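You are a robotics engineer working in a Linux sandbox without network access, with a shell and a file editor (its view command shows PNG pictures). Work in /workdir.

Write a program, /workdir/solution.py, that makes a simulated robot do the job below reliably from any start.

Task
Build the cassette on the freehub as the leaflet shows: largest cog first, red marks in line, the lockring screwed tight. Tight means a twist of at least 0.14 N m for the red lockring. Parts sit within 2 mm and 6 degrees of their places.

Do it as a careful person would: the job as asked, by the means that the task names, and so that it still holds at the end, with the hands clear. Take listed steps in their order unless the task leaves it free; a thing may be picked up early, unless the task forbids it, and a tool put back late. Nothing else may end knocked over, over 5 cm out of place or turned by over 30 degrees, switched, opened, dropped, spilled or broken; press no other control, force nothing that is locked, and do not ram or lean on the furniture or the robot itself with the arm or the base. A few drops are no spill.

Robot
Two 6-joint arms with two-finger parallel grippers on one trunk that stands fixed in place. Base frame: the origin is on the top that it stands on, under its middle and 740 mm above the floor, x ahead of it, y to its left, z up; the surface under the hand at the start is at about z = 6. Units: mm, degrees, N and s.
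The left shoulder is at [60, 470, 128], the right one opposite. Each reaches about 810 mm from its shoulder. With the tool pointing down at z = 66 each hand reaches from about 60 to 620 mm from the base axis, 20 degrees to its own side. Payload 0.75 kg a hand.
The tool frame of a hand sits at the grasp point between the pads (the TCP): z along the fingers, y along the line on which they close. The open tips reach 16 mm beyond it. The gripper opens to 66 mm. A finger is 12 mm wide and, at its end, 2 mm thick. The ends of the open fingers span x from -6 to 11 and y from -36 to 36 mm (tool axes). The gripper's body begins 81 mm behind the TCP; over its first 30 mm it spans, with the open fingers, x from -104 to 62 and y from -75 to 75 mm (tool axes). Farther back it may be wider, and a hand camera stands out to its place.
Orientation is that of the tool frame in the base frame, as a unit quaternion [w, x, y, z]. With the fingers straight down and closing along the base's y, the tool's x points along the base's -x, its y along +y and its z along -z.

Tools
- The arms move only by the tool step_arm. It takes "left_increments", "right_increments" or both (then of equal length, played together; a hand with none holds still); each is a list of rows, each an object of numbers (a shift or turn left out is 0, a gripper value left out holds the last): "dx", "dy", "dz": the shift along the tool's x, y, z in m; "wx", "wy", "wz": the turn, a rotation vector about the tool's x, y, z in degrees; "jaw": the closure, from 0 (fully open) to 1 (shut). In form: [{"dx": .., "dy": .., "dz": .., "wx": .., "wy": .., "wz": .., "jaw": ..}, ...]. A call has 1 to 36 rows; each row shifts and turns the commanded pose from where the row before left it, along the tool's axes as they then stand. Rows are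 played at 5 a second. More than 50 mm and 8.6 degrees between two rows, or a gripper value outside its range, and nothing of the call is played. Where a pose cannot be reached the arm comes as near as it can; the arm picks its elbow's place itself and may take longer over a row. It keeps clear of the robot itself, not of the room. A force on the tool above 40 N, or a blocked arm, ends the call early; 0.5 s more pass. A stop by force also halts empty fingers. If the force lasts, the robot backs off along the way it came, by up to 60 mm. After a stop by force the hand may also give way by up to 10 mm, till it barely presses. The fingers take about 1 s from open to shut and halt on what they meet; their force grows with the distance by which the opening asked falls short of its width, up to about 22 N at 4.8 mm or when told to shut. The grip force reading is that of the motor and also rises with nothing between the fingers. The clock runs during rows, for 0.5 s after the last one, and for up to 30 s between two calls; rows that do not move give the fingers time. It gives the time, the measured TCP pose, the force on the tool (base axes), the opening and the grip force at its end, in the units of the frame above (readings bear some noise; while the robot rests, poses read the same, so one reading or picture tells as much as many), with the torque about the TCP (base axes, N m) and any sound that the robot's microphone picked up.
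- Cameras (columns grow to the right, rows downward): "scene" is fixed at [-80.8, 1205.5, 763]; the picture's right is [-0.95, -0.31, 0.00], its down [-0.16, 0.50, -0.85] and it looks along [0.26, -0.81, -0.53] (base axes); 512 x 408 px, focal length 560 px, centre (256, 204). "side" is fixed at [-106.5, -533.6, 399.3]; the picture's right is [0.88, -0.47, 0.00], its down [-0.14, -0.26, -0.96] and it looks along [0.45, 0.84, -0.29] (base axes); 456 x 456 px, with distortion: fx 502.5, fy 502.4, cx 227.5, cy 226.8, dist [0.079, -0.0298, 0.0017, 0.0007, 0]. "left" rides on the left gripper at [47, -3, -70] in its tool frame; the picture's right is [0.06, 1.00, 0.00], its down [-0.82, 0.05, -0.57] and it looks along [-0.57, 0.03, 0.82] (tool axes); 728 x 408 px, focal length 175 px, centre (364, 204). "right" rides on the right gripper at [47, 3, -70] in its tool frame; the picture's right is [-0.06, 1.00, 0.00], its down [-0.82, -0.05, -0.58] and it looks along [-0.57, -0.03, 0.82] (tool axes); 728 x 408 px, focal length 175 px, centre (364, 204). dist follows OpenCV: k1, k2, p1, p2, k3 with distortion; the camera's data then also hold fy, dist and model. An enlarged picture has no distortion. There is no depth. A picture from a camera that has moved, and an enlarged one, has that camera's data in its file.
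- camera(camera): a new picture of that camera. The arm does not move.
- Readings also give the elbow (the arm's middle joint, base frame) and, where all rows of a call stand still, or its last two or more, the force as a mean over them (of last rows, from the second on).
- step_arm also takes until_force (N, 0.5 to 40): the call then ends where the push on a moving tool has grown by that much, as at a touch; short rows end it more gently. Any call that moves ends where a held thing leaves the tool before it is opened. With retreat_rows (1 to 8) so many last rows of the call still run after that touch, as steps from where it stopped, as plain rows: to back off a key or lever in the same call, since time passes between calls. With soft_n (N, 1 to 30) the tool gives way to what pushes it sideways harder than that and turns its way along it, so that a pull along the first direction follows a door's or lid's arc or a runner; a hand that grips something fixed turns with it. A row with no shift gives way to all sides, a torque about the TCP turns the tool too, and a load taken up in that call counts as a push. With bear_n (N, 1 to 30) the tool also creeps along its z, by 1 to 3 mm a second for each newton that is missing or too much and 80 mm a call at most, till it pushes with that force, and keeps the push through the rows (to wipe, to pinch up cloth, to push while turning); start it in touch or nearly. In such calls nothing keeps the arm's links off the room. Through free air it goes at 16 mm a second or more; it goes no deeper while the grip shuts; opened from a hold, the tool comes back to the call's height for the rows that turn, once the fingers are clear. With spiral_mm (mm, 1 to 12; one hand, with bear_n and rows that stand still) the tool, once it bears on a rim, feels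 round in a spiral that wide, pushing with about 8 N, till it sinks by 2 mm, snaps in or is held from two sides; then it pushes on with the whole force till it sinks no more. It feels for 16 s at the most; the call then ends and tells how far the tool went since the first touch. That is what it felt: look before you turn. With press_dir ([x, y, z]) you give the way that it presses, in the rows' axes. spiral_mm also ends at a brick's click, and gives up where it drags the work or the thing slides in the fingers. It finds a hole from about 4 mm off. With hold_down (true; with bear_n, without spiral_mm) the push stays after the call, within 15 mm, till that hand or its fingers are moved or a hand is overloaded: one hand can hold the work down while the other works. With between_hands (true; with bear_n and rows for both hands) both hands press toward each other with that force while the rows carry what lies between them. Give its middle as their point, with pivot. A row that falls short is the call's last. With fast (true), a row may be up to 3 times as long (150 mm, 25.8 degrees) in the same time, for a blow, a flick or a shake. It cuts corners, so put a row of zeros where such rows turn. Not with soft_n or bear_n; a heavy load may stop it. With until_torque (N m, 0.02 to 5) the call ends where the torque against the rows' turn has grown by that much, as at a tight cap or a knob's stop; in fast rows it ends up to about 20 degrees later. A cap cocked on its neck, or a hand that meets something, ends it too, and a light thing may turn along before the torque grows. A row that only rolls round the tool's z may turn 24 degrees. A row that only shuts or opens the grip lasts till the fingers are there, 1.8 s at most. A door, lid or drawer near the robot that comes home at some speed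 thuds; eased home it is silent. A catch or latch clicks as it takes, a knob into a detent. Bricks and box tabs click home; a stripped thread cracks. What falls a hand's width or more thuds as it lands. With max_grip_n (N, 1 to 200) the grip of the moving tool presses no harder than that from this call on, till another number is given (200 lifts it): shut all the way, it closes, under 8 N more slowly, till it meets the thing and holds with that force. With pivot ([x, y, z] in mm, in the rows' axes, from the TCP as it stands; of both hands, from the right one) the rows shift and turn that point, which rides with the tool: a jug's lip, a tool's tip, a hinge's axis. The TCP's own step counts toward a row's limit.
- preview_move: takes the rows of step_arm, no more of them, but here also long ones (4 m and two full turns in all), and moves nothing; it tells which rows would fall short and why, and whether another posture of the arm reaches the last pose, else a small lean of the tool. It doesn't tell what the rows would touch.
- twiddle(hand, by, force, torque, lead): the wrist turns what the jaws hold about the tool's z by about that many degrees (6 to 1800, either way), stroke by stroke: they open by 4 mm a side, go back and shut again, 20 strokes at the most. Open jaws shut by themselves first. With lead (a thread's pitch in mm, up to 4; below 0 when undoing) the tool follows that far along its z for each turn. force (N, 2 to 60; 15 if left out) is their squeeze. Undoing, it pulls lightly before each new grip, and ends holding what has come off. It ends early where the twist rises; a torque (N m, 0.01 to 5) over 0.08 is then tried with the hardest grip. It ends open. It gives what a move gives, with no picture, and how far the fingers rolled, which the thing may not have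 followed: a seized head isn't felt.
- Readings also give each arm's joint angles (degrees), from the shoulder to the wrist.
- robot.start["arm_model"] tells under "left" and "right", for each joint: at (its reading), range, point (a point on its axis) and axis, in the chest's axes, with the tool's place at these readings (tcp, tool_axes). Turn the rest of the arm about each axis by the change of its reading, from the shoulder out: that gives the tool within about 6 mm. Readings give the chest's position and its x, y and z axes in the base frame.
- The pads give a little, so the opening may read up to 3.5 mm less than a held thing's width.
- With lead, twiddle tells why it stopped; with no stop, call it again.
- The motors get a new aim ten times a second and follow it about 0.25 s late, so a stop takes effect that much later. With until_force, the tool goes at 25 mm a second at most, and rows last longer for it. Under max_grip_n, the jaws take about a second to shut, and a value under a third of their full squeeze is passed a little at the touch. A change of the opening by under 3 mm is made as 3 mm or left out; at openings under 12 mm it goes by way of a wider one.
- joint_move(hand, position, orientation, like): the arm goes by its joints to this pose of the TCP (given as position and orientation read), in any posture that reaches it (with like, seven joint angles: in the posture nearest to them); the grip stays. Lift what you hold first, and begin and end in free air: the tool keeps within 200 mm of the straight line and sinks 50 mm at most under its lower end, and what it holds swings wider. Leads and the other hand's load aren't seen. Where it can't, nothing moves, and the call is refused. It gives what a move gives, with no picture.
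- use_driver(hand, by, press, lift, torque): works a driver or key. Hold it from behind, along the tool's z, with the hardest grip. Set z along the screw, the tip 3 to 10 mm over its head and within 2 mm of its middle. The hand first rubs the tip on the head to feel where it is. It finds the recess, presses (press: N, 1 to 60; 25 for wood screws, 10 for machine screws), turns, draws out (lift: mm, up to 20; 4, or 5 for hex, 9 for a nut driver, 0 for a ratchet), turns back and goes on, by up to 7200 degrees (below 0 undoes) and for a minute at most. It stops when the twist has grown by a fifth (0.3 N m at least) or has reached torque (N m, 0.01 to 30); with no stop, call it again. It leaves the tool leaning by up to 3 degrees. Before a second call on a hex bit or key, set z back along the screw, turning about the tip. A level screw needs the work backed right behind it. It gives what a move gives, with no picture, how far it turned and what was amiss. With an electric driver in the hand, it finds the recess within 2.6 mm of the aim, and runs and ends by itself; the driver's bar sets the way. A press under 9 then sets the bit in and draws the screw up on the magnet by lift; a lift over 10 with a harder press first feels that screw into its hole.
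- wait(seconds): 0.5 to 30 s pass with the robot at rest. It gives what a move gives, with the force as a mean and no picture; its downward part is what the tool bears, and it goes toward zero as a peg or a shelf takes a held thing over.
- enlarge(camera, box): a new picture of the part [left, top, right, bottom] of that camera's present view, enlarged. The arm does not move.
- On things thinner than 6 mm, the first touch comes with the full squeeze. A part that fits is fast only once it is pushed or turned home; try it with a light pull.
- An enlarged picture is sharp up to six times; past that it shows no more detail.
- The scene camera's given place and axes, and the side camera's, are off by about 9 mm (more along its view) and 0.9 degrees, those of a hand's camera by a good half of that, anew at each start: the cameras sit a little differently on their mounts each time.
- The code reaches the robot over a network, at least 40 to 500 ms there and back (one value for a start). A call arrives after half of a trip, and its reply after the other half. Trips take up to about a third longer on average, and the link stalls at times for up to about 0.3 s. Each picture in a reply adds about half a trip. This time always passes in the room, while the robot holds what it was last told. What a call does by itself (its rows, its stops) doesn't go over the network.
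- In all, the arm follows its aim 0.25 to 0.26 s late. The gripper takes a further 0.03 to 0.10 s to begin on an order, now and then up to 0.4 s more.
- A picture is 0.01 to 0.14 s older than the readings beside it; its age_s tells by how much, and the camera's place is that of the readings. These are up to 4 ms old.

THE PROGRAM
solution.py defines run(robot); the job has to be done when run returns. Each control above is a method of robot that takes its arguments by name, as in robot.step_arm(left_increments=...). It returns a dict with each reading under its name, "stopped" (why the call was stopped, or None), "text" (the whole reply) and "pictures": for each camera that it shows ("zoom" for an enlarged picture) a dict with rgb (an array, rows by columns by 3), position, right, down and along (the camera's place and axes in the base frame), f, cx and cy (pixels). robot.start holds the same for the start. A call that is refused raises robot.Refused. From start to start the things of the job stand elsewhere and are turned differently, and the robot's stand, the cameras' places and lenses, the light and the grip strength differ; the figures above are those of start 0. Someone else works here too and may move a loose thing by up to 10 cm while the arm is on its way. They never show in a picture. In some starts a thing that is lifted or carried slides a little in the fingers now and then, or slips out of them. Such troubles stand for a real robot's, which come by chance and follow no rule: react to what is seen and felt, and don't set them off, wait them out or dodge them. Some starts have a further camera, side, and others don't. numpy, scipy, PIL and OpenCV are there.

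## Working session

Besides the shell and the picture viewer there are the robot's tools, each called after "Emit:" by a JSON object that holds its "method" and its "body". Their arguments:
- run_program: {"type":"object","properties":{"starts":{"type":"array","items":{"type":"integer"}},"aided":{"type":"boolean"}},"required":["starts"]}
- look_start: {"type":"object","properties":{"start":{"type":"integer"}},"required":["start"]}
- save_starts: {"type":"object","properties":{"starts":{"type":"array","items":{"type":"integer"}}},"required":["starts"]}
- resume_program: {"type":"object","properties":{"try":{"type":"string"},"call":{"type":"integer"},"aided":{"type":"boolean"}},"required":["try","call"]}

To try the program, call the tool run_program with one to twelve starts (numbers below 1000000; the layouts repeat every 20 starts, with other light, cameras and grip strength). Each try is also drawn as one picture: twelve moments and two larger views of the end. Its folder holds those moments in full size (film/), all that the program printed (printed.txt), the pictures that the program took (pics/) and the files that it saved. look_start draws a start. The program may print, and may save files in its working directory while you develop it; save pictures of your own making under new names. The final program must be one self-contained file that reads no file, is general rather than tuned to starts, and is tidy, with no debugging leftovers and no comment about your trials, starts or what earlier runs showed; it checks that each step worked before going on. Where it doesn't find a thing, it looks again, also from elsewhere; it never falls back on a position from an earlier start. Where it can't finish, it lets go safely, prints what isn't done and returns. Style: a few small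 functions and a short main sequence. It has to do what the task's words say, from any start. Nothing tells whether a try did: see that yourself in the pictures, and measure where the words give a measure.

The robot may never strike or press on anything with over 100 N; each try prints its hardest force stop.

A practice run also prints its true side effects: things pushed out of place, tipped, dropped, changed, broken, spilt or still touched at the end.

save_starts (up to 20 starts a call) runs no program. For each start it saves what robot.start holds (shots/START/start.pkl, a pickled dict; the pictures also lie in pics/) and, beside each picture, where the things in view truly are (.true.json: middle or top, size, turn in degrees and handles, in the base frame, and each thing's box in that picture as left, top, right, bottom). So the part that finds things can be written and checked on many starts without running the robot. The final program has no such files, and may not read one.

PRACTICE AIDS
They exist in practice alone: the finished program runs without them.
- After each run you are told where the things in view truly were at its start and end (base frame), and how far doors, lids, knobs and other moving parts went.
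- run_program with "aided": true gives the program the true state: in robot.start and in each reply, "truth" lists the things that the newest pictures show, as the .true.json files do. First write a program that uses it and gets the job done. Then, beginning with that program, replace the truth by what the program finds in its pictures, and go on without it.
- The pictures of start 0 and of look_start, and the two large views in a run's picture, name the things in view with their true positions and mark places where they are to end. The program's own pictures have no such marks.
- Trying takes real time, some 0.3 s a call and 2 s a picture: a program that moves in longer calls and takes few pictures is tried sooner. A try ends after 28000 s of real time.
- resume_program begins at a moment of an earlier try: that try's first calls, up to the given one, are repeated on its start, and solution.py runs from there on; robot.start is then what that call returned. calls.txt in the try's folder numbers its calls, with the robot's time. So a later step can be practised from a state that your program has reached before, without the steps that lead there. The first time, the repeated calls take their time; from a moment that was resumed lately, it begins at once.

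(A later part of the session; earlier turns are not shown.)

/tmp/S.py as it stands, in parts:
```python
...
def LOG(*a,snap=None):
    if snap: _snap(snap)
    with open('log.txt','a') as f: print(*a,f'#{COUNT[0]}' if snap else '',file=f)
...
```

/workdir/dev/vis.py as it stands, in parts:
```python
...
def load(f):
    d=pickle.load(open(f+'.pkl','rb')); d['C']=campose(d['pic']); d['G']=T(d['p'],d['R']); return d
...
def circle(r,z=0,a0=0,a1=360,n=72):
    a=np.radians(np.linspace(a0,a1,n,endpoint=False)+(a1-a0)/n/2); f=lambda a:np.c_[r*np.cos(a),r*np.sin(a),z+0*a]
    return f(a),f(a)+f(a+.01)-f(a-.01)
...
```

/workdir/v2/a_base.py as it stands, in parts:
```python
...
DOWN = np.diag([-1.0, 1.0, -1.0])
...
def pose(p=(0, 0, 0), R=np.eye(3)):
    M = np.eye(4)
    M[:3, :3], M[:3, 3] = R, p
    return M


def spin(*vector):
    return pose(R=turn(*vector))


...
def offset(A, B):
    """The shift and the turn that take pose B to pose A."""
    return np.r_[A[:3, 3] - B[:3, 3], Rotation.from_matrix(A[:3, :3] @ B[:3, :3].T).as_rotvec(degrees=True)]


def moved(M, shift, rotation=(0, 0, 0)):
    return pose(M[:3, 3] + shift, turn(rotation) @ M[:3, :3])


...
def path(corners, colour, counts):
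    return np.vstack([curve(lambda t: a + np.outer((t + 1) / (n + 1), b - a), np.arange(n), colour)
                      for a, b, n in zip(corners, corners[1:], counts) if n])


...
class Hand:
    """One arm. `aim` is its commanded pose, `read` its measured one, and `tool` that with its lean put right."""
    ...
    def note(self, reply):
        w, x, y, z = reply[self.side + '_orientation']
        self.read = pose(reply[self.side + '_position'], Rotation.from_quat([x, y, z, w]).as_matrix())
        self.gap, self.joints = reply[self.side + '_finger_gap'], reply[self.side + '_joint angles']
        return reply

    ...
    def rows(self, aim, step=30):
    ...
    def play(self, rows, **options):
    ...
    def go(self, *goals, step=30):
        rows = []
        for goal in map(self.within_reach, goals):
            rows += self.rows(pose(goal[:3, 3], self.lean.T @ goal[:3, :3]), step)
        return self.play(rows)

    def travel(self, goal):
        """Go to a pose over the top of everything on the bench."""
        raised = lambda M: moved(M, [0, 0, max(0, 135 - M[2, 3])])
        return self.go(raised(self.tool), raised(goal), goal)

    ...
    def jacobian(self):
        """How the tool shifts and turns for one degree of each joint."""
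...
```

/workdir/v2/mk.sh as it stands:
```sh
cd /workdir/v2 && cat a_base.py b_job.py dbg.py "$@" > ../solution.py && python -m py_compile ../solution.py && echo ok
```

```bash
cd /workdir && cat runs/024_start*/log.txt
```

```text
[310.6, 214.4, 115.2] [0.002, 0.001, 1.0, -0.004] [45.5, 3.3, 0.0, 108.0, 0.1, 68.2, 45.3] 
[[-4.46 -0.15 -3.78 -2.31 -2.44  0.  ]
 [-4.38  0.16  3.84 -2.27  2.48  0.  ]
 [-0.   -6.25 -4.91  0.   -0.03 -0.  ]
 [ 0.    0.71  0.71 -0.65  0.71 -0.  ]
 [ 0.    0.7   0.7   0.66  0.7   0.01]
 [-1.    0.    0.    0.36 -0.    1.  ]] 
creep [-0.2   0.2  -0.4   0.11 -0.11  0.  ] pull [-0.    0.53  0.31  0.   -0.35  0.11] 
creep [ 0.1   0.1  -0.4   0.    0.11 -0.  ] pull [ 0.07  0.45  0.33 -0.08 -0.37  0.21] 
creep [-0.1  0.1 -0.3  0.   0.   0. ] pull [ 0.07  0.45  0.26 -0.08 -0.31  0.21] 
creep [-0.2   0.1  -0.2   0.11 -0.    0.  ] pull [ 0.01  0.43  0.25  0.   -0.36  0.12] 
joint 0 hold 0 sign 1 0.2:0.14(0.1) 0.3:1.13(1.2) 0.4:0.78(0.9) 0.5:0.85(0.9) 0.6:1.56(1.6) 0.7:0.71(0.7) 0.8:-0.21(0.3) 1.0:-0.35(0.4) 1.2:0.99(1.0) 1.5:1.91(1.9) 
joint 0 hold 0 sign -1 0.2:-0.07(0.1) 0.3:0.21(0.3) 0.4:0.57(0.6) 0.5:0.43(0.5) 0.6:1.42(1.4) 0.7:0.85(0.9) 0.8:1.27(1.3) 1.0:1.27(1.3) 1.2:0.85(0.9) 1.5:1.27(1.3) 
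joint 0 hold 1 sign 1 0.2:0.21(0.2) 0.3:0.28(0.3) 0.4:1.13(1.2) 0.5:1.56(1.7) 0.6:0.84(1.0) 0.7:0.78(0.8) 0.8:0.64(0.6) 1.0:0.36(1.1) 1.2:1.56(1.6) 1.5:1.07(1.5) 
joint 0 hold 1 sign -1 0.2:0.0(0.2) 0.3:0.56(0.6) 0.4:1.21(1.4) 0.5:1.41(1.4) 0.6:1.27(1.3) 0.7:1.13(1.1) 0.8:0.14(0.2) 1.0:0.85(0.9) 1.2:1.27(1.3) 1.5:2.12(2.1) 
joint 1 hold 0 sign 1 0.2:-0.1(0.1) 0.3:0.0(0.0) 0.4:-0.1(0.1) 0.5:-0.1(0.1) 0.6:0.01(0.4) 0.7:-0.1(0.2) 0.8:-0.19(0.4) 1.0:-0.08(0.6) 1.2:0.48(0.7) 1.5:2.02(2.2) 
joint 1 hold 0 sign -1 0.2:-0.0(0.0) 0.3:0.1(0.1) 0.4:0.4(0.4) 0.5:0.01(0.5) 0.6:-0.2(0.3) 0.7:0.3(0.4) 0.8:0.19(0.6) 1.0:0.6(0.7) 1.2:2.01(2.0) 1.5:2.68(2.8) 
joint 1 hold 1 sign 1 0.2:-0.1(0.1) 0.3:-0.0(0.1) 0.4:0.0(0.1) 0.5:-0.01(0.3) 0.6:0.09(0.3) 0.7:-0.0(0.3) 0.8:0.41(0.6) 1.0:0.89(0.9) 1.2:3.72(3.8) 
joint 1 hold 1 sign -1 0.2:0.28(0.6) 0.3:0.1(0.1) 0.4:0.2(0.2) 0.5:0.09(0.2) 0.6:0.09(0.3) 0.7:0.19(0.3) 0.8:2.82(2.9) 
joint 2 hold 0 sign 1 0.2:-0.07(0.1) 0.3:0.0(0.0) 0.4:0.05(0.1) 0.5:0.1(0.1) 0.6:0.63(0.6) 0.7:0.22(0.4) 0.8:1.08(1.1) 1.0:1.1(1.2) 1.2:1.53(1.6) 1.5:2.49(2.5) 
joint 2 hold 0 sign -1 0.2:-0.25(0.4) 0.3:0.04(0.2) 0.4:0.41(0.4) 0.5:0.1(0.2) 0.6:0.19(0.7) 0.7:0.16(0.3) 0.8:0.94(1.0) 1.0:1.89(1.9) 1.2:3.3(3.3) 
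joint 2 hold 1 sign 1 0.2:-0.07(0.1) 0.3:0.44(0.5) 0.4:0.64(0.8) 0.5:0.64(0.8) 0.6:1.56(1.6) 0.7:1.15(1.2) 0.8:0.18(0.5) 1.0:1.72(1.8) 1.2:2.85(2.9) 
joint 2 hold 1 sign -1 0.2:-0.14(0.3) 0.3:0.37(0.7) 0.4:0.02(0.1) 0.5:0.34(0.5) 0.6:0.31(0.4) 0.7:1.44(1.5) 0.8:0.49(0.6) 1.0:3.97(4.0) 
joint 3 hold 0 sign 1 0.2:-0.07(0.1) 0.3:0.07(0.1) 0.4:0.07(0.1) 0.5:-0.0(0.2) 0.6:0.0(0.2) 0.7:0.21(0.3) 0.8:0.36(0.5) 1.0:0.49(0.5) 1.2:0.0(0.1) 1.5:0.42(0.5) 
joint 3 hold 0 sign -1 0.2:-0.0(0.0) 0.3:0.07(0.1) 0.4:0.71(0.7) 0.5:0.92(0.9) 0.6:0.92(0.9) 0.7:0.35(0.4) 0.8:0.99(1.1) 1.0:1.2(1.3) 1.2:1.27(1.3) 1.5:-0.42(0.4) 
joint 3 hold 1 sign 1 0.2:0.07(0.1) 0.3:0.0(0.1) 0.4:0.07(0.1) 0.5:0.78(0.8) 0.6:1.34(1.4) 0.7:0.42(0.4) 0.8:0.64(1.0) 1.0:1.42(1.4) 1.2:-0.21(0.6) 1.5:0.36(0.6) 
joint 3 hold 1 sign -1 0.2:-0.0(0.2) 0.3:0.07(0.1) 0.4:1.2(1.3) 0.5:0.57(0.6) 0.6:0.92(1.0) 0.7:0.92(0.9) 0.8:-0.0(0.2) 1.0:-0.43(0.6) 1.2:1.28(1.3) 1.5:0.99(1.2) 
joint 4 hold 0 sign 1 0.2:-0.07(0.1) 0.3:-0.07(0.1) 0.4:0.0(0.0) 0.5:-0.0(0.1) 0.6:0.71(0.7) 0.7:1.34(1.4) 0.8:0.78(0.8) 1.0:1.41(1.5) 1.2:0.85(0.9) 1.5:0.35(0.4) 
joint 4 hold 0 sign -1 0.2:0.07(0.1) 0.3:0.0(0.2) 0.4:0.0(0.2) 0.5:-0.21(0.3) 0.6:0.0(0.2) 0.7:0.21(0.3) 0.8:0.15(0.4) 1.0:1.13(1.2) 1.2:-0.07(0.2) 1.5:0.71(0.7) 
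joint 4 hold 1 sign 1 0.2:0.14(0.2) 0.3:0.28(0.7) 0.4:0.78(0.8) 0.5:0.57(0.6) 0.6:1.48(1.5) 0.7:1.13(1.1) 0.8:0.7(0.8) 1.0:0.21(0.3) 1.2:0.35(0.4) 1.5:0.85(0.9) 
joint 4 hold 1 sign -1 0.2:-0.14(0.2) 0.3:0.07(0.1) 0.4:0.91(1.0) 0.5:0.21(0.3) 0.6:0.92(1.0) 0.7:0.92(1.0) 0.8:0.5(0.5) 1.0:0.42(0.4) 1.2:0.5(0.5) 1.5:-0.07(0.1) 
[309.7, 213.4, 112.0] [0.001, 0.0, 1.0, -0.002] [45.7, 3.7, 0.0, 108.2, 0.2, 67.9, 45.6] 
[[-4.48 -0.2  -3.8  -2.31 -2.44  0.  ]
 [-4.35  0.2   3.89 -2.26  2.49  0.  ]
 [-0.   -6.25 -4.87  0.01 -0.01 -0.  ]
 [ 0.    0.72  0.72 -0.65  0.71 -0.  ]
 [ 0.    0.7   0.7   0.66  0.7   0.  ]
 [-1.    0.    0.    0.37 -0.    1.  ]] 
creep [-0.1  0.2 -0.3  0.   0.   0. ] pull [-0.16  0.14  0.17 -0.08 -0.06 -0.13] 
creep [-0.1   0.2  -0.2  -0.    0.11 -0.  ] pull [-0.1   0.12  0.16 -0.17 -0.11 -0.04] 
creep [-0.3  0.1 -0.4  0.   0.   0. ] pull [-0.13  0.14  0.05 -0.17 -0.02 -0.06] 
creep [-0.1  0.2 -0.1  0.   0.   0. ] pull [-0.11  0.17 -0.01 -0.17  0.01 -0.05] 
joint 0 hold 0 sign 1 0.2:0.07(0.1) 0.3:0.21(0.2) 0.4:0.78(0.8) 0.5:1.34(1.3) 0.6:1.76(1.8) 0.7:1.97(2.0) 0.8:2.19(2.2) 1.0:1.05(1.3) 1.2:1.26(1.5) 1.5:2.25(2.4) 
joint 0 hold 0 sign -1 0.2:-0.0(0.1) 0.3:-0.41(0.8) 0.4:0.01(0.4) 0.5:0.64(0.6) 0.6:-0.85(0.9) 0.7:0.5(0.5) 0.8:-0.78(0.8) 1.0:0.78(0.8) 1.2:0.64(0.6) 1.5:1.0(1.1) 
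joint 0 hold 1 sign 1 0.2:0.64(0.7) 0.3:0.07(0.2) 0.4:1.41(1.4) 0.5:1.42(1.4) 0.6:2.19(2.2) 0.7:0.98(1.2) 0.8:2.68(2.7) 
joint 0 hold 1 sign -1 0.2:-0.0(0.1) 0.3:-0.99(1.0) 0.4:0.21(0.2) 0.5:0.64(0.8) 0.6:-0.35(0.4) 0.7:-0.92(0.9) 0.8:0.43(0.5) 1.0:0.93(1.3) 1.2:0.29(1.0) 1.5:0.43(0.5) 
joint 1 hold 0 sign 1 0.2:-0.12(0.5) 0.3:-0.31(0.4) 0.4:0.0(0.0) 0.5:-0.11(0.3) 0.6:-0.2(1.0) 0.7:-0.11(0.9) 0.8:-0.11(1.4) 1.0:-0.45(1.5) 1.2:0.2(0.6) 1.5:0.9(1.3) 
joint 1 hold 0 sign -1 0.2:-0.0(0.0) 0.3:0.1(0.1) 0.4:0.1(0.1) 0.5:0.32(1.2) 0.6:0.11(0.3) 0.7:0.5(1.0) 0.8:0.5(0.8) 1.0:0.63(1.2) 1.2:0.91(1.0) 1.5:2.94(3.1) 
joint 1 hold 1 sign 1 0.2:-0.02(0.4) 0.3:-0.01(1.4) 0.4:-0.32(0.8) 0.5:-0.22(1.1) 0.6:-0.32(0.8) 0.7:-0.02(0.4) 0.8:-0.01(1.1) 1.0:0.99(1.3) 1.2:1.08(1.5) 1.5:3.81(4.0) 
joint 1 hold 1 sign -1 0.2:0.22(0.8) 0.3:-0.01(0.3) 0.4:0.1(0.1) 0.5:1.3(1.5) 0.6:-0.06(1.1) 0.7:0.82(1.1) 0.8:1.11(1.2) 1.0:4.0(4.1) 
joint 2 hold 0 sign 1 0.2:0.89(0.9) 0.3:1.42(1.6) 0.4:0.18(0.8) 0.5:1.29(1.4) 0.6:1.74(2.1) 0.7:1.76(1.9) 0.8:2.99(3.1) 
joint 2 hold 0 sign -1 0.2:-0.0(0.0) 0.3:0.07(0.1) 0.4:-0.05(0.1) 0.5:0.94(1.1) 0.6:0.73(1.0) 0.7:0.36(0.5) 0.8:0.5(1.1) 1.0:0.07(0.7) 1.2:-0.14(1.1) 1.5:1.4(1.7) 
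joint 2 hold 1 sign 1 0.2:0.0(0.0) 0.3:1.22(1.3) 0.4:2.89(3.0) 
joint 2 hold 1 sign -1 0.2:0.12(0.1) 0.3:0.07(0.1) 0.4:0.81(0.9) 0.5:0.61(1.0) 0.6:1.23(1.3) 0.7:1.3(1.5) 0.8:1.28(1.6) 1.0:0.41(0.7) 1.2:1.9(2.0) 1.5:0.58(0.9) 
joint 3 hold 0 sign 1 0.2:0.57(0.6) 0.3:-0.0(0.1) 0.4:0.99(1.0) 0.5:1.34(1.5) 0.6:0.7(1.1) 0.7:1.98(2.0) 0.8:1.48(1.6) 1.0:0.06(0.6) 1.2:0.56(0.9) 1.5:0.92(1.1) 
joint 3 hold 0 sign -1 0.2:-0.07(0.1) 0.3:-0.0(0.0) 0.4:0.07(0.1) 0.5:0.22(0.5) 0.6:0.43(0.7) 0.7:0.36(0.7) 0.8:-0.7(0.8) 1.0:-0.42(0.8) 1.2:0.5(0.5) 1.5:0.99(1.1) 
joint 3 hold 1 sign 1 0.2:1.2(1.4) 0.3:0.77(1.0) 0.4:1.56(1.6) 0.5:0.63(0.9) 0.6:0.28(1.1) 0.7:1.06(1.2) 0.8:0.84(1.0) 1.0:0.92(1.4) 1.2:0.71(1.1) 1.5:0.63(0.9) 
joint 3 hold 1 sign -1 0.2:-0.99(1.6) 0.3:-0.0(0.0) 0.4:0.21(0.3) 0.5:-0.7(1.2) 0.6:0.92(0.9) 0.7:0.0(0.7) 0.8:-0.28(0.7) 1.0:1.01(1.9) 1.2:1.08(2.1) 1.5:0.79(1.2) 
joint 4 hold 0 sign 1 0.2:-0.65(1.6) 0.3:-0.66(1.8) 0.4:-0.23(1.4) 0.5:-0.09(1.3) 0.6:-0.23(1.6) 0.7:-0.37(1.2) 0.8:-0.16(1.5) 1.0:-0.08(1.2) 1.2:0.91(1.5) 1.5:0.35(1.1) 
joint 4 hold 0 sign -1 0.2:0.65(1.6) 0.3:0.44(1.9) 0.4:0.79(1.3) 0.5:0.93(1.4) 0.6:1.22(2.4) 0.7:0.93(1.3) 0.8:1.35(1.6) 1.0:0.72(1.2) 1.2:2.35(3.3) 
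joint 4 hold 1 sign 1 0.2:-0.93(1.8) 0.3:0.0(0.2) 0.4:-0.29(0.9) 0.5:-0.86(1.2) 0.6:-0.01(1.0) 0.7:-0.86(1.6) 0.8:1.05(1.4) 1.0:-0.01(1.2) 1.2:0.71(0.8) 1.5:0.55(1.4) 
joint 4 hold 1 sign -1 0.2:0.79(1.7) 0.3:0.93(1.7) 0.4:1.0(1.5) 0.5:1.0(1.5) 0.6:1.0(1.8) 0.7:1.07(1.9) 0.8:1.07(1.7) 1.0:1.42(2.0) 1.2:1.35(2.1) 1.5:1.13(1.2) 
```

```bash
cd /workdir && cat > v2/x1.py <<'EOF'

def run(robot):
    left, right = Hand(robot, 'left'), Hand(robot, 'right')
    right.travel(pose([300, -330, 260], DOWN))
    h = left
    G = pose([310, 215, 110], DOWN)
    h.travel(G)
    J = h.jacobian()
    for sign in (1, -1):
        d = J @ np.array([1, -1, 1, 1, 1, 1]) * 2 * sign
        h.go(moved(G, d[:3], d[3:])); h.go(G)
        t0 = h.reply['time']
        LOG('sign', sign, offset(h.read, G)[:3], 'pull', np.linalg.solve(J, offset(h.aim, h.read)))
        for s in (0.5, 0.5, 1, 2, 4, 8, 16, 30, 30):
            h.note(robot.wait(seconds=s)); LOG(round(h.reply['time'] - t0, 1), offset(h.read, G)[:3], 'pull', np.linalg.solve(J, offset(h.aim, h.read)), h.reply['left_wrist_force'])
EOF
sh v2/mk.sh x1.py
```

```text
ok
```

Emit:
{"method": "run_program", "body": {"starts": [0,1]}}

```text
start 0: the program ran to its end; ended at 205 s after 24 calls; force stops 0; side effects: none; picture: runs/025_start0/film.png
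truly, at the start (base frame, mm): gold base shim middle [295.0, 30.0, 21.0], turned -90.0 degrees; nineteen-tooth cog middle [245.0, 355.0, 21.0], turned -98.0 degrees; black cog spacer middle [225.0, 100.0, 21.0], turned -90.0 degrees; eighteen-tooth cog middle [455.0, 145.0, 21.0], turned -91.0 degrees; black cog spacer middle [225.0, 30.0, 21.0], turned -90.0 degrees; seventeen-tooth cog middle [350.0, 465.0, 21.0], turned -84.0 degrees; black cog spacer middle [225.0, -40.0, 21.0], turned -90.0 degrees; sixteen-tooth cog middle [455.0, 355.0, 21.0], turned -94.0 degrees; black cog spacer middle [295.0, 100.0, 21.0], turned -90.0 degrees; fifteen-tooth cog middle [455.0, 45.0, 21.0], turned -87.0 degrees; black cog spacer middle [295.0, -40.0, 21.0], turned -90.0 degrees; fourteen-tooth cog middle [455.0, 465.0, 21.0], turned -97.0 degrees; black cog spacer middle [365.0, 100.0, 21.0], turned -90.0 degrees; thirteen-tooth cog middle [245.0, 465.0, 21.0], turned -90.0 degrees; black cog spacer middle [365.0, 30.0, 21.0], turned -90.0 degrees; twelve-tooth cog middle [350.0, 355.0, 21.0], turned -83.0 degrees
truly, at the end (base frame, mm): gold base shim middle [295.0, 30.0, 21.0], turned -90.0 degrees; nineteen-tooth cog middle [245.0, 355.0, 21.0], turned -98.0 degrees; black cog spacer middle [225.0, 100.0, 21.0], turned -90.0 degrees; eighteen-tooth cog middle [455.0, 145.0, 21.0], turned -91.0 degrees; black cog spacer middle [225.0, 30.0, 21.0], turned -90.0 degrees; seventeen-tooth cog middle [350.0, 465.0, 21.0], turned -84.0 degrees; black cog spacer middle [225.0, -40.0, 21.0], turned -90.0 degrees; sixteen-tooth cog middle [455.0, 355.0, 21.0], turned -94.0 degrees; black cog spacer middle [295.0, 100.0, 21.0], turned -90.0 degrees; fifteen-tooth cog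 middle [455.0, 45.0, 21.0], turned -87.0 degrees; black cog spacer middle [295.0, -40.0, 21.0], turned -90.0 degrees; fourteen-tooth cog middle [455.0, 465.0, 21.0], turned -97.0 degrees; black cog spacer middle [365.0, 100.0, 21.0], turned -90.0 degrees; thirteen-tooth cog middle [245.0, 465.0, 21.0], turned -90.0 degrees; black cog spacer middle [365.0, 30.0, 21.0], turned -90.0 degrees; twelve-tooth cog middle [350.0, 355.0, 21.0], turned -83.0 degrees

start 1: the program ran to its end; ended at 207 s after 24 calls; force stops 0; side effects: none; picture: runs/025_start1/film.png
truly, at the start (base frame, mm): gold base shim middle [295.0, -20.0, 21.0], turned -90.0 degrees; nineteen-tooth cog middle [245.0, 305.0, 21.0], turned -98.0 degrees; black cog spacer middle [225.0, 50.0, 21.0], turned -90.0 degrees; eighteen-tooth cog middle [455.0, 95.0, 21.0], turned -91.0 degrees; black cog spacer middle [225.0, -20.0, 21.0], turned -90.0 degrees; seventeen-tooth cog middle [350.0, 415.0, 21.0], turned -84.0 degrees; black cog spacer middle [225.0, -90.0, 21.0], turned -90.0 degrees; sixteen-tooth cog middle [455.0, 305.0, 21.0], turned -94.0 degrees; black cog spacer middle [295.0, 50.0, 21.0], turned -90.0 degrees; fifteen-tooth cog middle [455.0, -5.0, 21.0], turned -87.0 degrees; black cog spacer middle [295.0, -90.0, 21.0], turned -90.0 degrees; fourteen-tooth cog middle [455.0, 415.0, 21.0], turned -97.0 degrees; black cog spacer middle [365.0, 50.0, 21.0], turned -90.0 degrees; thirteen-tooth cog middle [245.0, 415.0, 21.0], turned -90.0 degrees; black cog spacer middle [365.0, -20.0, 21.0], turned -90.0 degrees; twelve-tooth cog middle [350.0, 305.0, 21.0], turned -83.0 degrees
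truly, at the end (base frame, mm): gold base shim middle [295.0, -20.0, 21.0], turned -90.0 degrees; nineteen-tooth cog middle [245.0, 305.0, 21.0], turned -98.0 degrees; black cog spacer middle [225.0, 50.0, 21.0], turned -90.0 degrees; eighteen-tooth cog middle [455.0, 95.0, 21.0], turned -91.0 degrees; black cog spacer middle [225.0, -20.0, 21.0], turned -90.0 degrees; seventeen-tooth cog middle [350.0, 415.0, 21.0], turned -84.0 degrees; black cog spacer middle [225.0, -90.0, 21.0], turned -90.0 degrees; sixteen-tooth cog middle [455.0, 305.0, 21.0], turned -94.0 degrees; black cog spacer middle [295.0, 50.0, 21.0], turned -90.0 degrees; fifteen-tooth cog middle [455.0, -5.0, 21.0], turned -87.0 degrees; black cog spacer middle [295.0, -90.0, 21.0], turned -90.0 degrees; fourteen-tooth cog middle [455.0, 415.0, 21.0], turned -97.0 degrees; black cog spacer middle [365.0, 50.0, 21.0], turned -90.0 degrees; thirteen-tooth cog middle [245.0, 415.0, 21.0], turned -90.0 degrees; black cog spacer middle [365.0, -20.0, 21.0], turned -90.0 degrees; twelve-tooth cog middle [350.0, 305.0, 21.0], turned -83.0 degrees
```

```bash
cd /workdir; cat runs/025_start*/log.txt
```

```text
sign 1 [-2.7  2.1 -0.1] pull [-0.03  0.34 -0.45 -0.09 -0.29  0.01] 
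1.2 [-2.4  1.9  0. ] pull [-0.06  0.34 -0.43 -0.   -0.23  0.06] [-6.0, 6.2, 0.5] 
2.3 [-2.2  1.8  0. ] pull [-0.05  0.3  -0.38 -0.   -0.24  0.07] [-5.5, 6.1, 0.0] 
3.9 [-1.8  1.5  0. ] pull [ 0.01  0.26 -0.33 -0.09 -0.17  0.16] [-4.5, 4.8, -0.2] 
6.5 [-1.5  1.2  0.1] pull [ 0.01  0.19 -0.23 -0.09 -0.21  0.16] [-3.7, 3.6, 0.2] 
11.2 [-1.2  1.   0.1] pull [-0.02  0.18 -0.21 -0.   -0.13  0.09] [-2.8, 4.3, 0.9] 
19.8 [-0.8  0.7  0. ] pull [-0.01  0.09 -0.11 -0.   -0.14  0.1 ] [-1.8, 2.8, 0.8] 
36.4 [-0.3  0.4 -0.2] pull [ 0.01 -0.03 -0.01 -0.   -0.13  0.13] [-1.3, 0.5, 1.3] 
67.0 [-0.1  0.4 -0.7] pull [-0.01 -0.13  0.03  0.08 -0.14  0.07] [1.1, 1.1, 0.2] 
97.7 [-0.3  0.3 -1.1] pull [-0.04 -0.15 -0.03  0.08 -0.06  0.04] [0.1, -0.2, 0.4] 
sign -1 [ 1.2 -0.3 -2.7] pull [-0.08 -0.67  0.3   0.35 -0.12 -0.2 ] 
1.1 [ 0.9 -0.2 -2.6] pull [-0.05 -0.66  0.32  0.26 -0.22 -0.15] [6.0, -6.1, -2.1] 
2.3 [ 0.8 -0.2 -2.6] pull [-0.06 -0.65  0.3   0.26 -0.22 -0.16] [5.2, -5.4, -2.3] 
3.9 [ 0.5 -0.2 -2.5] pull [-0.1  -0.61  0.26  0.26 -0.23 -0.19] [5.3, -5.1, -2.5] 
6.5 [ 0.4 -0.1 -2.3] pull [-0.1  -0.57  0.26  0.26 -0.26 -0.19] [4.1, -4.8, -2.8] 
11.1 [ 0.1  0.  -2. ] pull [-0.12 -0.5   0.23  0.26 -0.3  -0.22] [3.8, -4.8, -3.0] 
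19.8 [-0.2  0.3 -1.7] pull [-0.08 -0.35  0.1   0.17 -0.24 -0.14] [3.2, -3.0, -2.0] 
36.4 [-0.5  0.  -0.9] pull [-0.19 -0.25  0.14  0.26 -0.29 -0.29] [1.6, -1.7, -0.9] 
67.0 [-0.7  0.2  0. ] pull [-0.19 -0.14  0.18  0.26 -0.45 -0.29] [0.6, -0.7, -0.9] 
97.6 [-0.8  0.1  0.4] pull [-0.22 -0.01  0.1   0.26 -0.33 -0.31] [0.6, 0.8, -0.5] 
sign 1 [-3.1  3.2  0.9] pull [ 0.23  0.7  -0.71 -0.44 -0.23  0.16] 
1.2 [-2.7  2.8  0.7] pull [ 0.28  0.64 -0.67 -0.53 -0.12  0.24] [-6.6, 5.4, -0.1] 
2.6 [-2.6  2.5  0.7] pull [ 0.25  0.59 -0.61 -0.53 -0.13  0.22] [-5.8, 5.1, 0.8] 
4.2 [-2.3  2.3  0.8] pull [ 0.27  0.63 -0.64 -0.52  0.02  0.23] [-6.1, 4.9, 1.0] 
7.0 [-2.   2.2  0.9] pull [ 0.29  0.59 -0.57 -0.52 -0.01  0.25] [-4.9, 5.1, -0.2] 
11.6 [-1.5  1.9  1.1] pull [ 0.27  0.55 -0.48 -0.44  0.02  0.2 ] [-4.2, 3.2, 1.4] 
20.3 [-0.7  1.6  1.3] pull [ 0.37  0.48 -0.35 -0.52  0.04  0.34] [-3.6, 2.2, 0.1] 
37.0 [-0.2  1.5  1.1] pull [ 0.37  0.44 -0.34 -0.43  0.15  0.3 ] [-0.4, 1.3, 1.0] 
67.8 [0.1 1.3 0.6] pull [ 0.38  0.25 -0.19 -0.44  0.03  0.32] [0.1, 0.1, -0.2] 
98.5 [0.2 1.4 0.4] pull [ 0.41  0.23 -0.22 -0.44  0.07  0.34] [0.2, 0.2, 0.2] 
sign -1 [ 0.9 -1.3 -1.9] pull [-0.09 -0.56  0.32  0.08 -0.01 -0.12] 
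1.2 [ 0.5 -1.2 -1.9] pull [-0.07 -0.54  0.31 -0.   -0.09 -0.07] [7.8, -8.5, -1.3] 
2.4 [ 0.4 -1.1 -2. ] pull [-0.08 -0.53  0.26 -0.   -0.06 -0.07] [8.0, -8.3, -1.5] 
4.1 [ 0.3 -1.  -2. ] pull [-0.08 -0.5   0.23 -0.   -0.05 -0.07] [6.4, -7.2, -1.0] 
6.8 [ 0.1 -0.8 -1.9] pull [-0.08 -0.44  0.18 -0.   -0.06 -0.07] [6.1, -6.1, -1.5] 
11.5 [-0.1 -0.6 -1.5] pull [-0.08 -0.37  0.16 -0.   -0.12 -0.08] [5.7, -5.9, -0.8] 
20.3 [-0.4 -0.4 -1. ] pull [-0.04 -0.22  0.08 -0.09 -0.1  -0.01] [4.4, -3.4, -1.7] 
36.9 [-0.5 -0.4 -0.4] pull [-0.06 -0.07  0.   -0.09 -0.02 -0.02] [2.6, -2.9, -0.6] 
67.7 [-0.7 -0.6  0.6] pull [-0.1   0.1  -0.01 -0.09 -0.01 -0.07] [0.5, -1.4, -0.2] 
98.4 [-0.7 -0.6  1. ] pull [-0.06  0.18 -0.03 -0.17  0.01 -0.11] [1.2, -0.4, -0.6] 
```

```bash
cd /workdir && cat > v2/x1.py <<'EOF'

def run(robot):
    left, right = Hand(robot, 'left'), Hand(robot, 'right')
    right.travel(pose([300, -330, 260], DOWN))
    h = left
    G = pose([310, 215, 110], DOWN)
    h.travel(G)
    J = h.jacobian()
    h.note(robot.wait(seconds=30))
    data = []
    for j in (0, 3, 4, 2):
        b = h.read
        for a in np.r_[np.arange(0, 1.0, .1), np.arange(1.0, -1.0, -.1), np.arange(-1.0, 0.01, .1)]:
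            d = J[:, j] * a
            r = h.play(h.rows(moved(G, d[:3], d[3:])) + [{'dx': 0.0}] * 3)
            w = np.r_[np.array(r['left_wrist_force']) / 1000, np.radians(r['left_wrist_torque'])] 
            tau = -np.degrees(J.T @ w)
            m = offset(h.read, b)
            data.append(np.r_[j, a, m[:3] @ J[:3, j] / norm(J[:3, j]) ** 2, tau, r['left_joint angles'], m, r['time']])
        h.note(robot.wait(seconds=20))
    np.save('data.npy', np.array(data))
EOF
sh v2/mk.sh x1.py
cat > dev/plot.py <<'EOF'
import cv2, numpy as np
def panel(curves, w=420, h=300, title=''):
    im=np.full((h,w,3),255,'u1'); X=np.concatenate([c[0] for c in curves]); Y=np.concatenate([c[1] for c in curves])
    x0,x1,y0,y1=X.min(),X.max(),Y.min(),Y.max()
    P=lambda x,y:(int(30+(x-x0)/(x1-x0+1e-9)*(w-40)),int(h-20-(y-y0)/(y1-y0+1e-9)*(h-45)))
    cv2.line(im,P(x0,0),P(x1,0),(200,200,200)); cv2.line(im,P(0,y0),P(0,y1),(200,200,200))
    for (x,y),c in zip(curves,[(255,0,0),(0,0,255),(0,150,0),(0,0,0),(200,0,200),(0,160,220)]):
        p=[P(a,b) for a,b in zip(x,y)]
        for a,b in zip(p,p[1:]): cv2.line(im,a,b,c,1,cv2.LINE_AA)
        for a in p: cv2.circle(im,a,2,c,-1)
    cv2.putText(im,f'{title} x[{x0:.2f},{x1:.2f}] y[{y0:.2f},{y1:.2f}]',(5,14),0,.45,(0,0,0)); return im
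def sheet(ims,cols,out='/workdir/view/out.png'):
    ims=list(ims)+[np.full_like(ims[0],255)]*(-len(ims)%cols)
    cv2.imwrite(out,np.vstack([np.hstack(ims[i:i+cols]) for i in range(0,len(ims),cols)]))
EOF
```

```text
ok
```

Emit:
{"method": "run_program", "body": {"starts": [0,1]}}

```text
start 0: the program ran to its end; ended at 388 s after 171 calls; force stops 0; side effects: none; picture: runs/026_start0/film.png
truly, at the start (base frame, mm): gold base shim middle [295.0, 30.0, 21.0], turned -90.0 degrees; nineteen-tooth cog middle [245.0, 355.0, 21.0], turned -98.0 degrees; black cog spacer middle [225.0, 100.0, 21.0], turned -90.0 degrees; eighteen-tooth cog middle [455.0, 145.0, 21.0], turned -91.0 degrees; black cog spacer middle [225.0, 30.0, 21.0], turned -90.0 degrees; seventeen-tooth cog middle [350.0, 465.0, 21.0], turned -84.0 degrees; black cog spacer middle [225.0, -40.0, 21.0], turned -90.0 degrees; sixteen-tooth cog middle [455.0, 355.0, 21.0], turned -94.0 degrees; black cog spacer middle [295.0, 100.0, 21.0], turned -90.0 degrees; fifteen-tooth cog middle [455.0, 45.0, 21.0], turned -87.0 degrees; black cog spacer middle [295.0, -40.0, 21.0], turned -90.0 degrees; fourteen-tooth cog middle [455.0, 465.0, 21.0], turned -97.0 degrees; black cog spacer middle [365.0, 100.0, 21.0], turned -90.0 degrees; thirteen-tooth cog middle [245.0, 465.0, 21.0], turned -90.0 degrees; black cog spacer middle [365.0, 30.0, 21.0], turned -90.0 degrees; twelve-tooth cog middle [350.0, 355.0, 21.0], turned -83.0 degrees
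truly, at the end (base frame, mm): gold base shim middle [295.0, 30.0, 21.0], turned -90.0 degrees; nineteen-tooth cog middle [245.0, 355.0, 21.0], turned -98.0 degrees; black cog spacer middle [225.0, 100.0, 21.0], turned -90.0 degrees; eighteen-tooth cog middle [455.0, 145.0, 21.0], turned -91.0 degrees; black cog spacer middle [225.0, 30.0, 21.0], turned -90.0 degrees; seventeen-tooth cog middle [350.0, 465.0, 21.0], turned -84.0 degrees; black cog spacer middle [225.0, -40.0, 21.0], turned -90.0 degrees; sixteen-tooth cog middle [455.0, 355.0, 21.0], turned -94.0 degrees; black cog spacer middle [295.0, 100.0, 21.0], turned -90.0 degrees; fifteen-tooth cog middle [455.0, 45.0, 21.0], turned -87.0 degrees; black cog spacer middle [295.0, -40.0, 21.0], turned -90.0 degrees; fourteen-tooth cog middle [455.0, 465.0, 21.0], turned -97.0 degrees; black cog spacer middle [365.0, 100.0, 21.0], turned -90.0 degrees; thirteen-tooth cog middle [245.0, 465.0, 21.0], turned -90.0 degrees; black cog spacer middle [365.0, 30.0, 21.0], turned -90.0 degrees; twelve-tooth cog middle [350.0, 355.0, 21.0], turned -83.0 degrees

start 1: the program ran to its end; ended at 403 s after 171 calls; force stops 0; side effects: none; picture: runs/026_start1/film.png
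truly, at the start (base frame, mm): gold base shim middle [295.0, -20.0, 21.0], turned -90.0 degrees; nineteen-tooth cog middle [245.0, 305.0, 21.0], turned -98.0 degrees; black cog spacer middle [225.0, 50.0, 21.0], turned -90.0 degrees; eighteen-tooth cog middle [455.0, 95.0, 21.0], turned -91.0 degrees; black cog spacer middle [225.0, -20.0, 21.0], turned -90.0 degrees; seventeen-tooth cog middle [350.0, 415.0, 21.0], turned -84.0 degrees; black cog spacer middle [225.0, -90.0, 21.0], turned -90.0 degrees; sixteen-tooth cog middle [455.0, 305.0, 21.0], turned -94.0 degrees; black cog spacer middle [295.0, 50.0, 21.0], turned -90.0 degrees; fifteen-tooth cog middle [455.0, -5.0, 21.0], turned -87.0 degrees; black cog spacer middle [295.0, -90.0, 21.0], turned -90.0 degrees; fourteen-tooth cog middle [455.0, 415.0, 21.0], turned -97.0 degrees; black cog spacer middle [365.0, 50.0, 21.0], turned -90.0 degrees; thirteen-tooth cog middle [245.0, 415.0, 21.0], turned -90.0 degrees; black cog spacer middle [365.0, -20.0, 21.0], turned -90.0 degrees; twelve-tooth cog middle [350.0, 305.0, 21.0], turned -83.0 degrees
truly, at the end (base frame, mm): gold base shim middle [295.0, -20.0, 21.0], turned -90.0 degrees; nineteen-tooth cog middle [245.0, 305.0, 21.0], turned -98.0 degrees; black cog spacer middle [225.0, 50.0, 21.0], turned -90.0 degrees; eighteen-tooth cog middle [455.0, 95.0, 21.0], turned -91.0 degrees; black cog spacer middle [225.0, -20.0, 21.0], turned -90.0 degrees; seventeen-tooth cog middle [350.0, 415.0, 21.0], turned -84.0 degrees; black cog spacer middle [225.0, -90.0, 21.0], turned -90.0 degrees; sixteen-tooth cog middle [455.0, 305.0, 21.0], turned -94.0 degrees; black cog spacer middle [295.0, 50.0, 21.0], turned -90.0 degrees; fifteen-tooth cog middle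 [455.0, -5.0, 21.0], turned -87.0 degrees; black cog spacer middle [295.0, -90.0, 21.0], turned -90.0 degrees; fourteen-tooth cog middle [455.0, 415.0, 21.0], turned -97.0 degrees; black cog spacer middle [365.0, 50.0, 21.0], turned -90.0 degrees; thirteen-tooth cog middle [245.0, 415.0, 21.0], turned -90.0 degrees; black cog spacer middle [365.0, -20.0, 21.0], turned -90.0 degrees; twelve-tooth cog middle [350.0, 305.0, 21.0], turned -83.0 degrees
```

```bash
cd /workdir; python -c "
import sys; sys.path.insert(0,'dev')
from plot import *
D=[np.load(f'runs/026_start{s}/data.npy') for s in (0,1)]
ims=[]
for j in (0,3,4,2):
    ims.append(panel([(d[d[:,0]==j,1],d[d[:,0]==j,2]) for d in D],title=f'j{j} pos vs aim'))
for j in (0,3,4,2):
    ims.append(panel([(d[d[:,0]==j,1],d[d[:,0]==j,3+j]) for d in D],title=f'j{j} tau vs aim'))
sheet(ims,4)
"
```

```text
(no output)
```

View /workdir/view/out.png

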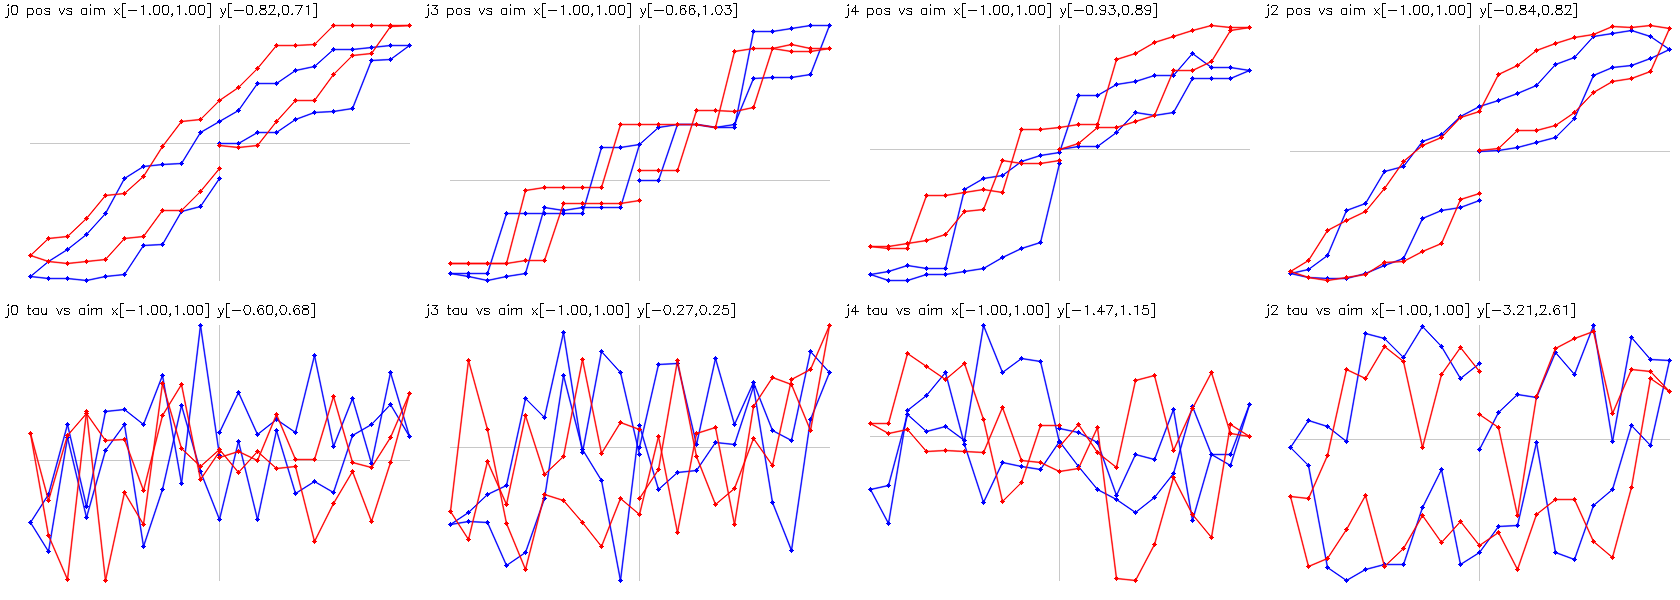

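```bash
cd /workdir && python - <<'EOF'
s=open('v2/x1.py').read()
s=s.replace("r = h.play(h.rows(moved(G, d[:3], d[3:])) + [{'dx': 0.0}] * 3)","A = moved(G, d[:3], d[3:]); r = h.play(h.rows(A @ spin(0, 0, 3)) + h.rows(A) + [{'dx': 0.0}] * 2)")
open('v2/x1.py','w').write(s)
EOF
sh v2/mk.sh x1.py
```

```text
ok
```

Emit:
{"method": "run_program", "body": {"starts": [0,1]}}

```text
start 0: the program ran to its end; ended at 388 s after 171 calls; force stops 0; side effects: none; picture: runs/027_start0/film.png
truly, at the start (base frame, mm): gold base shim middle [295.0, 30.0, 21.0], turned -90.0 degrees; nineteen-tooth cog middle [245.0, 355.0, 21.0], turned -98.0 degrees; black cog spacer middle [225.0, 100.0, 21.0], turned -90.0 degrees; eighteen-tooth cog middle [455.0, 145.0, 21.0], turned -91.0 degrees; black cog spacer middle [225.0, 30.0, 21.0], turned -90.0 degrees; seventeen-tooth cog middle [350.0, 465.0, 21.0], turned -84.0 degrees; black cog spacer middle [225.0, -40.0, 21.0], turned -90.0 degrees; sixteen-tooth cog middle [455.0, 355.0, 21.0], turned -94.0 degrees; black cog spacer middle [295.0, 100.0, 21.0], turned -90.0 degrees; fifteen-tooth cog middle [455.0, 45.0, 21.0], turned -87.0 degrees; black cog spacer middle [295.0, -40.0, 21.0], turned -90.0 degrees; fourteen-tooth cog middle [455.0, 465.0, 21.0], turned -97.0 degrees; black cog spacer middle [365.0, 100.0, 21.0], turned -90.0 degrees; thirteen-tooth cog middle [245.0, 465.0, 21.0], turned -90.0 degrees; black cog spacer middle [365.0, 30.0, 21.0], turned -90.0 degrees; twelve-tooth cog middle [350.0, 355.0, 21.0], turned -83.0 degrees
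truly, at the end (base frame, mm): gold base shim middle [295.0, 30.0, 21.0], turned -90.0 degrees; nineteen-tooth cog middle [245.0, 355.0, 21.0], turned -98.0 degrees; black cog spacer middle [225.0, 100.0, 21.0], turned -90.0 degrees; eighteen-tooth cog middle [455.0, 145.0, 21.0], turned -91.0 degrees; black cog spacer middle [225.0, 30.0, 21.0], turned -90.0 degrees; seventeen-tooth cog middle [350.0, 465.0, 21.0], turned -84.0 degrees; black cog spacer middle [225.0, -40.0, 21.0], turned -90.0 degrees; sixteen-tooth cog middle [455.0, 355.0, 21.0], turned -94.0 degrees; black cog spacer middle [295.0, 100.0, 21.0], turned -90.0 degrees; fifteen-tooth cog middle [455.0, 45.0, 21.0], turned -87.0 degrees; black cog spacer middle [295.0, -40.0, 21.0], turned -90.0 degrees; fourteen-tooth cog middle [455.0, 465.0, 21.0], turned -97.0 degrees; black cog spacer middle [365.0, 100.0, 21.0], turned -90.0 degrees; thirteen-tooth cog middle [245.0, 465.0, 21.0], turned -90.0 degrees; black cog spacer middle [365.0, 30.0, 21.0], turned -90.0 degrees; twelve-tooth cog middle [350.0, 355.0, 21.0], turned -83.0 degrees

start 1: the program ran to its end; ended at 403 s after 171 calls; force stops 0; side effects: none; picture: runs/027_start1/film.png
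truly, at the start (base frame, mm): gold base shim middle [295.0, -20.0, 21.0], turned -90.0 degrees; nineteen-tooth cog middle [245.0, 305.0, 21.0], turned -98.0 degrees; black cog spacer middle [225.0, 50.0, 21.0], turned -90.0 degrees; eighteen-tooth cog middle [455.0, 95.0, 21.0], turned -91.0 degrees; black cog spacer middle [225.0, -20.0, 21.0], turned -90.0 degrees; seventeen-tooth cog middle [350.0, 415.0, 21.0], turned -84.0 degrees; black cog spacer middle [225.0, -90.0, 21.0], turned -90.0 degrees; sixteen-tooth cog middle [455.0, 305.0, 21.0], turned -94.0 degrees; black cog spacer middle [295.0, 50.0, 21.0], turned -90.0 degrees; fifteen-tooth cog middle [455.0, -5.0, 21.0], turned -87.0 degrees; black cog spacer middle [295.0, -90.0, 21.0], turned -90.0 degrees; fourteen-tooth cog middle [455.0, 415.0, 21.0], turned -97.0 degrees; black cog spacer middle [365.0, 50.0, 21.0], turned -90.0 degrees; thirteen-tooth cog middle [245.0, 415.0, 21.0], turned -90.0 degrees; black cog spacer middle [365.0, -20.0, 21.0], turned -90.0 degrees; twelve-tooth cog middle [350.0, 305.0, 21.0], turned -83.0 degrees
truly, at the end (base frame, mm): gold base shim middle [295.0, -20.0, 21.0], turned -90.0 degrees; nineteen-tooth cog middle [245.0, 305.0, 21.0], turned -98.0 degrees; black cog spacer middle [225.0, 50.0, 21.0], turned -90.0 degrees; eighteen-tooth cog middle [455.0, 95.0, 21.0], turned -91.0 degrees; black cog spacer middle [225.0, -20.0, 21.0], turned -90.0 degrees; seventeen-tooth cog middle [350.0, 415.0, 21.0], turned -84.0 degrees; black cog spacer middle [225.0, -90.0, 21.0], turned -90.0 degrees; sixteen-tooth cog middle [455.0, 305.0, 21.0], turned -94.0 degrees; black cog spacer middle [295.0, 50.0, 21.0], turned -90.0 degrees; fifteen-tooth cog middle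 [455.0, -5.0, 21.0], turned -87.0 degrees; black cog spacer middle [295.0, -90.0, 21.0], turned -90.0 degrees; fourteen-tooth cog middle [455.0, 415.0, 21.0], turned -97.0 degrees; black cog spacer middle [365.0, 50.0, 21.0], turned -90.0 degrees; thirteen-tooth cog middle [245.0, 415.0, 21.0], turned -90.0 degrees; black cog spacer middle [365.0, -20.0, 21.0], turned -90.0 degrees; twelve-tooth cog middle [350.0, 305.0, 21.0], turned -83.0 degrees
```

```bash
cd /workdir; python -c "
import sys; sys.path.insert(0,'dev')
from plot import *
D=[np.load(f'runs/027_start{s}/data.npy') for s in (0,1)]
ims=[]
for j in (0,3,4,2):
    ims.append(panel([(d[d[:,0]==j,1],d[d[:,0]==j,2]) for d in D],title=f'j{j} pos vs aim'))
for j in (0,3,4,2):
    ims.append(panel([(d[d[:,0]==j,1],d[d[:,0]==j,3+j]) for d in D],title=f'j{j} tau vs aim'))
sheet(ims,4)
"
```

```text
(no output)
```

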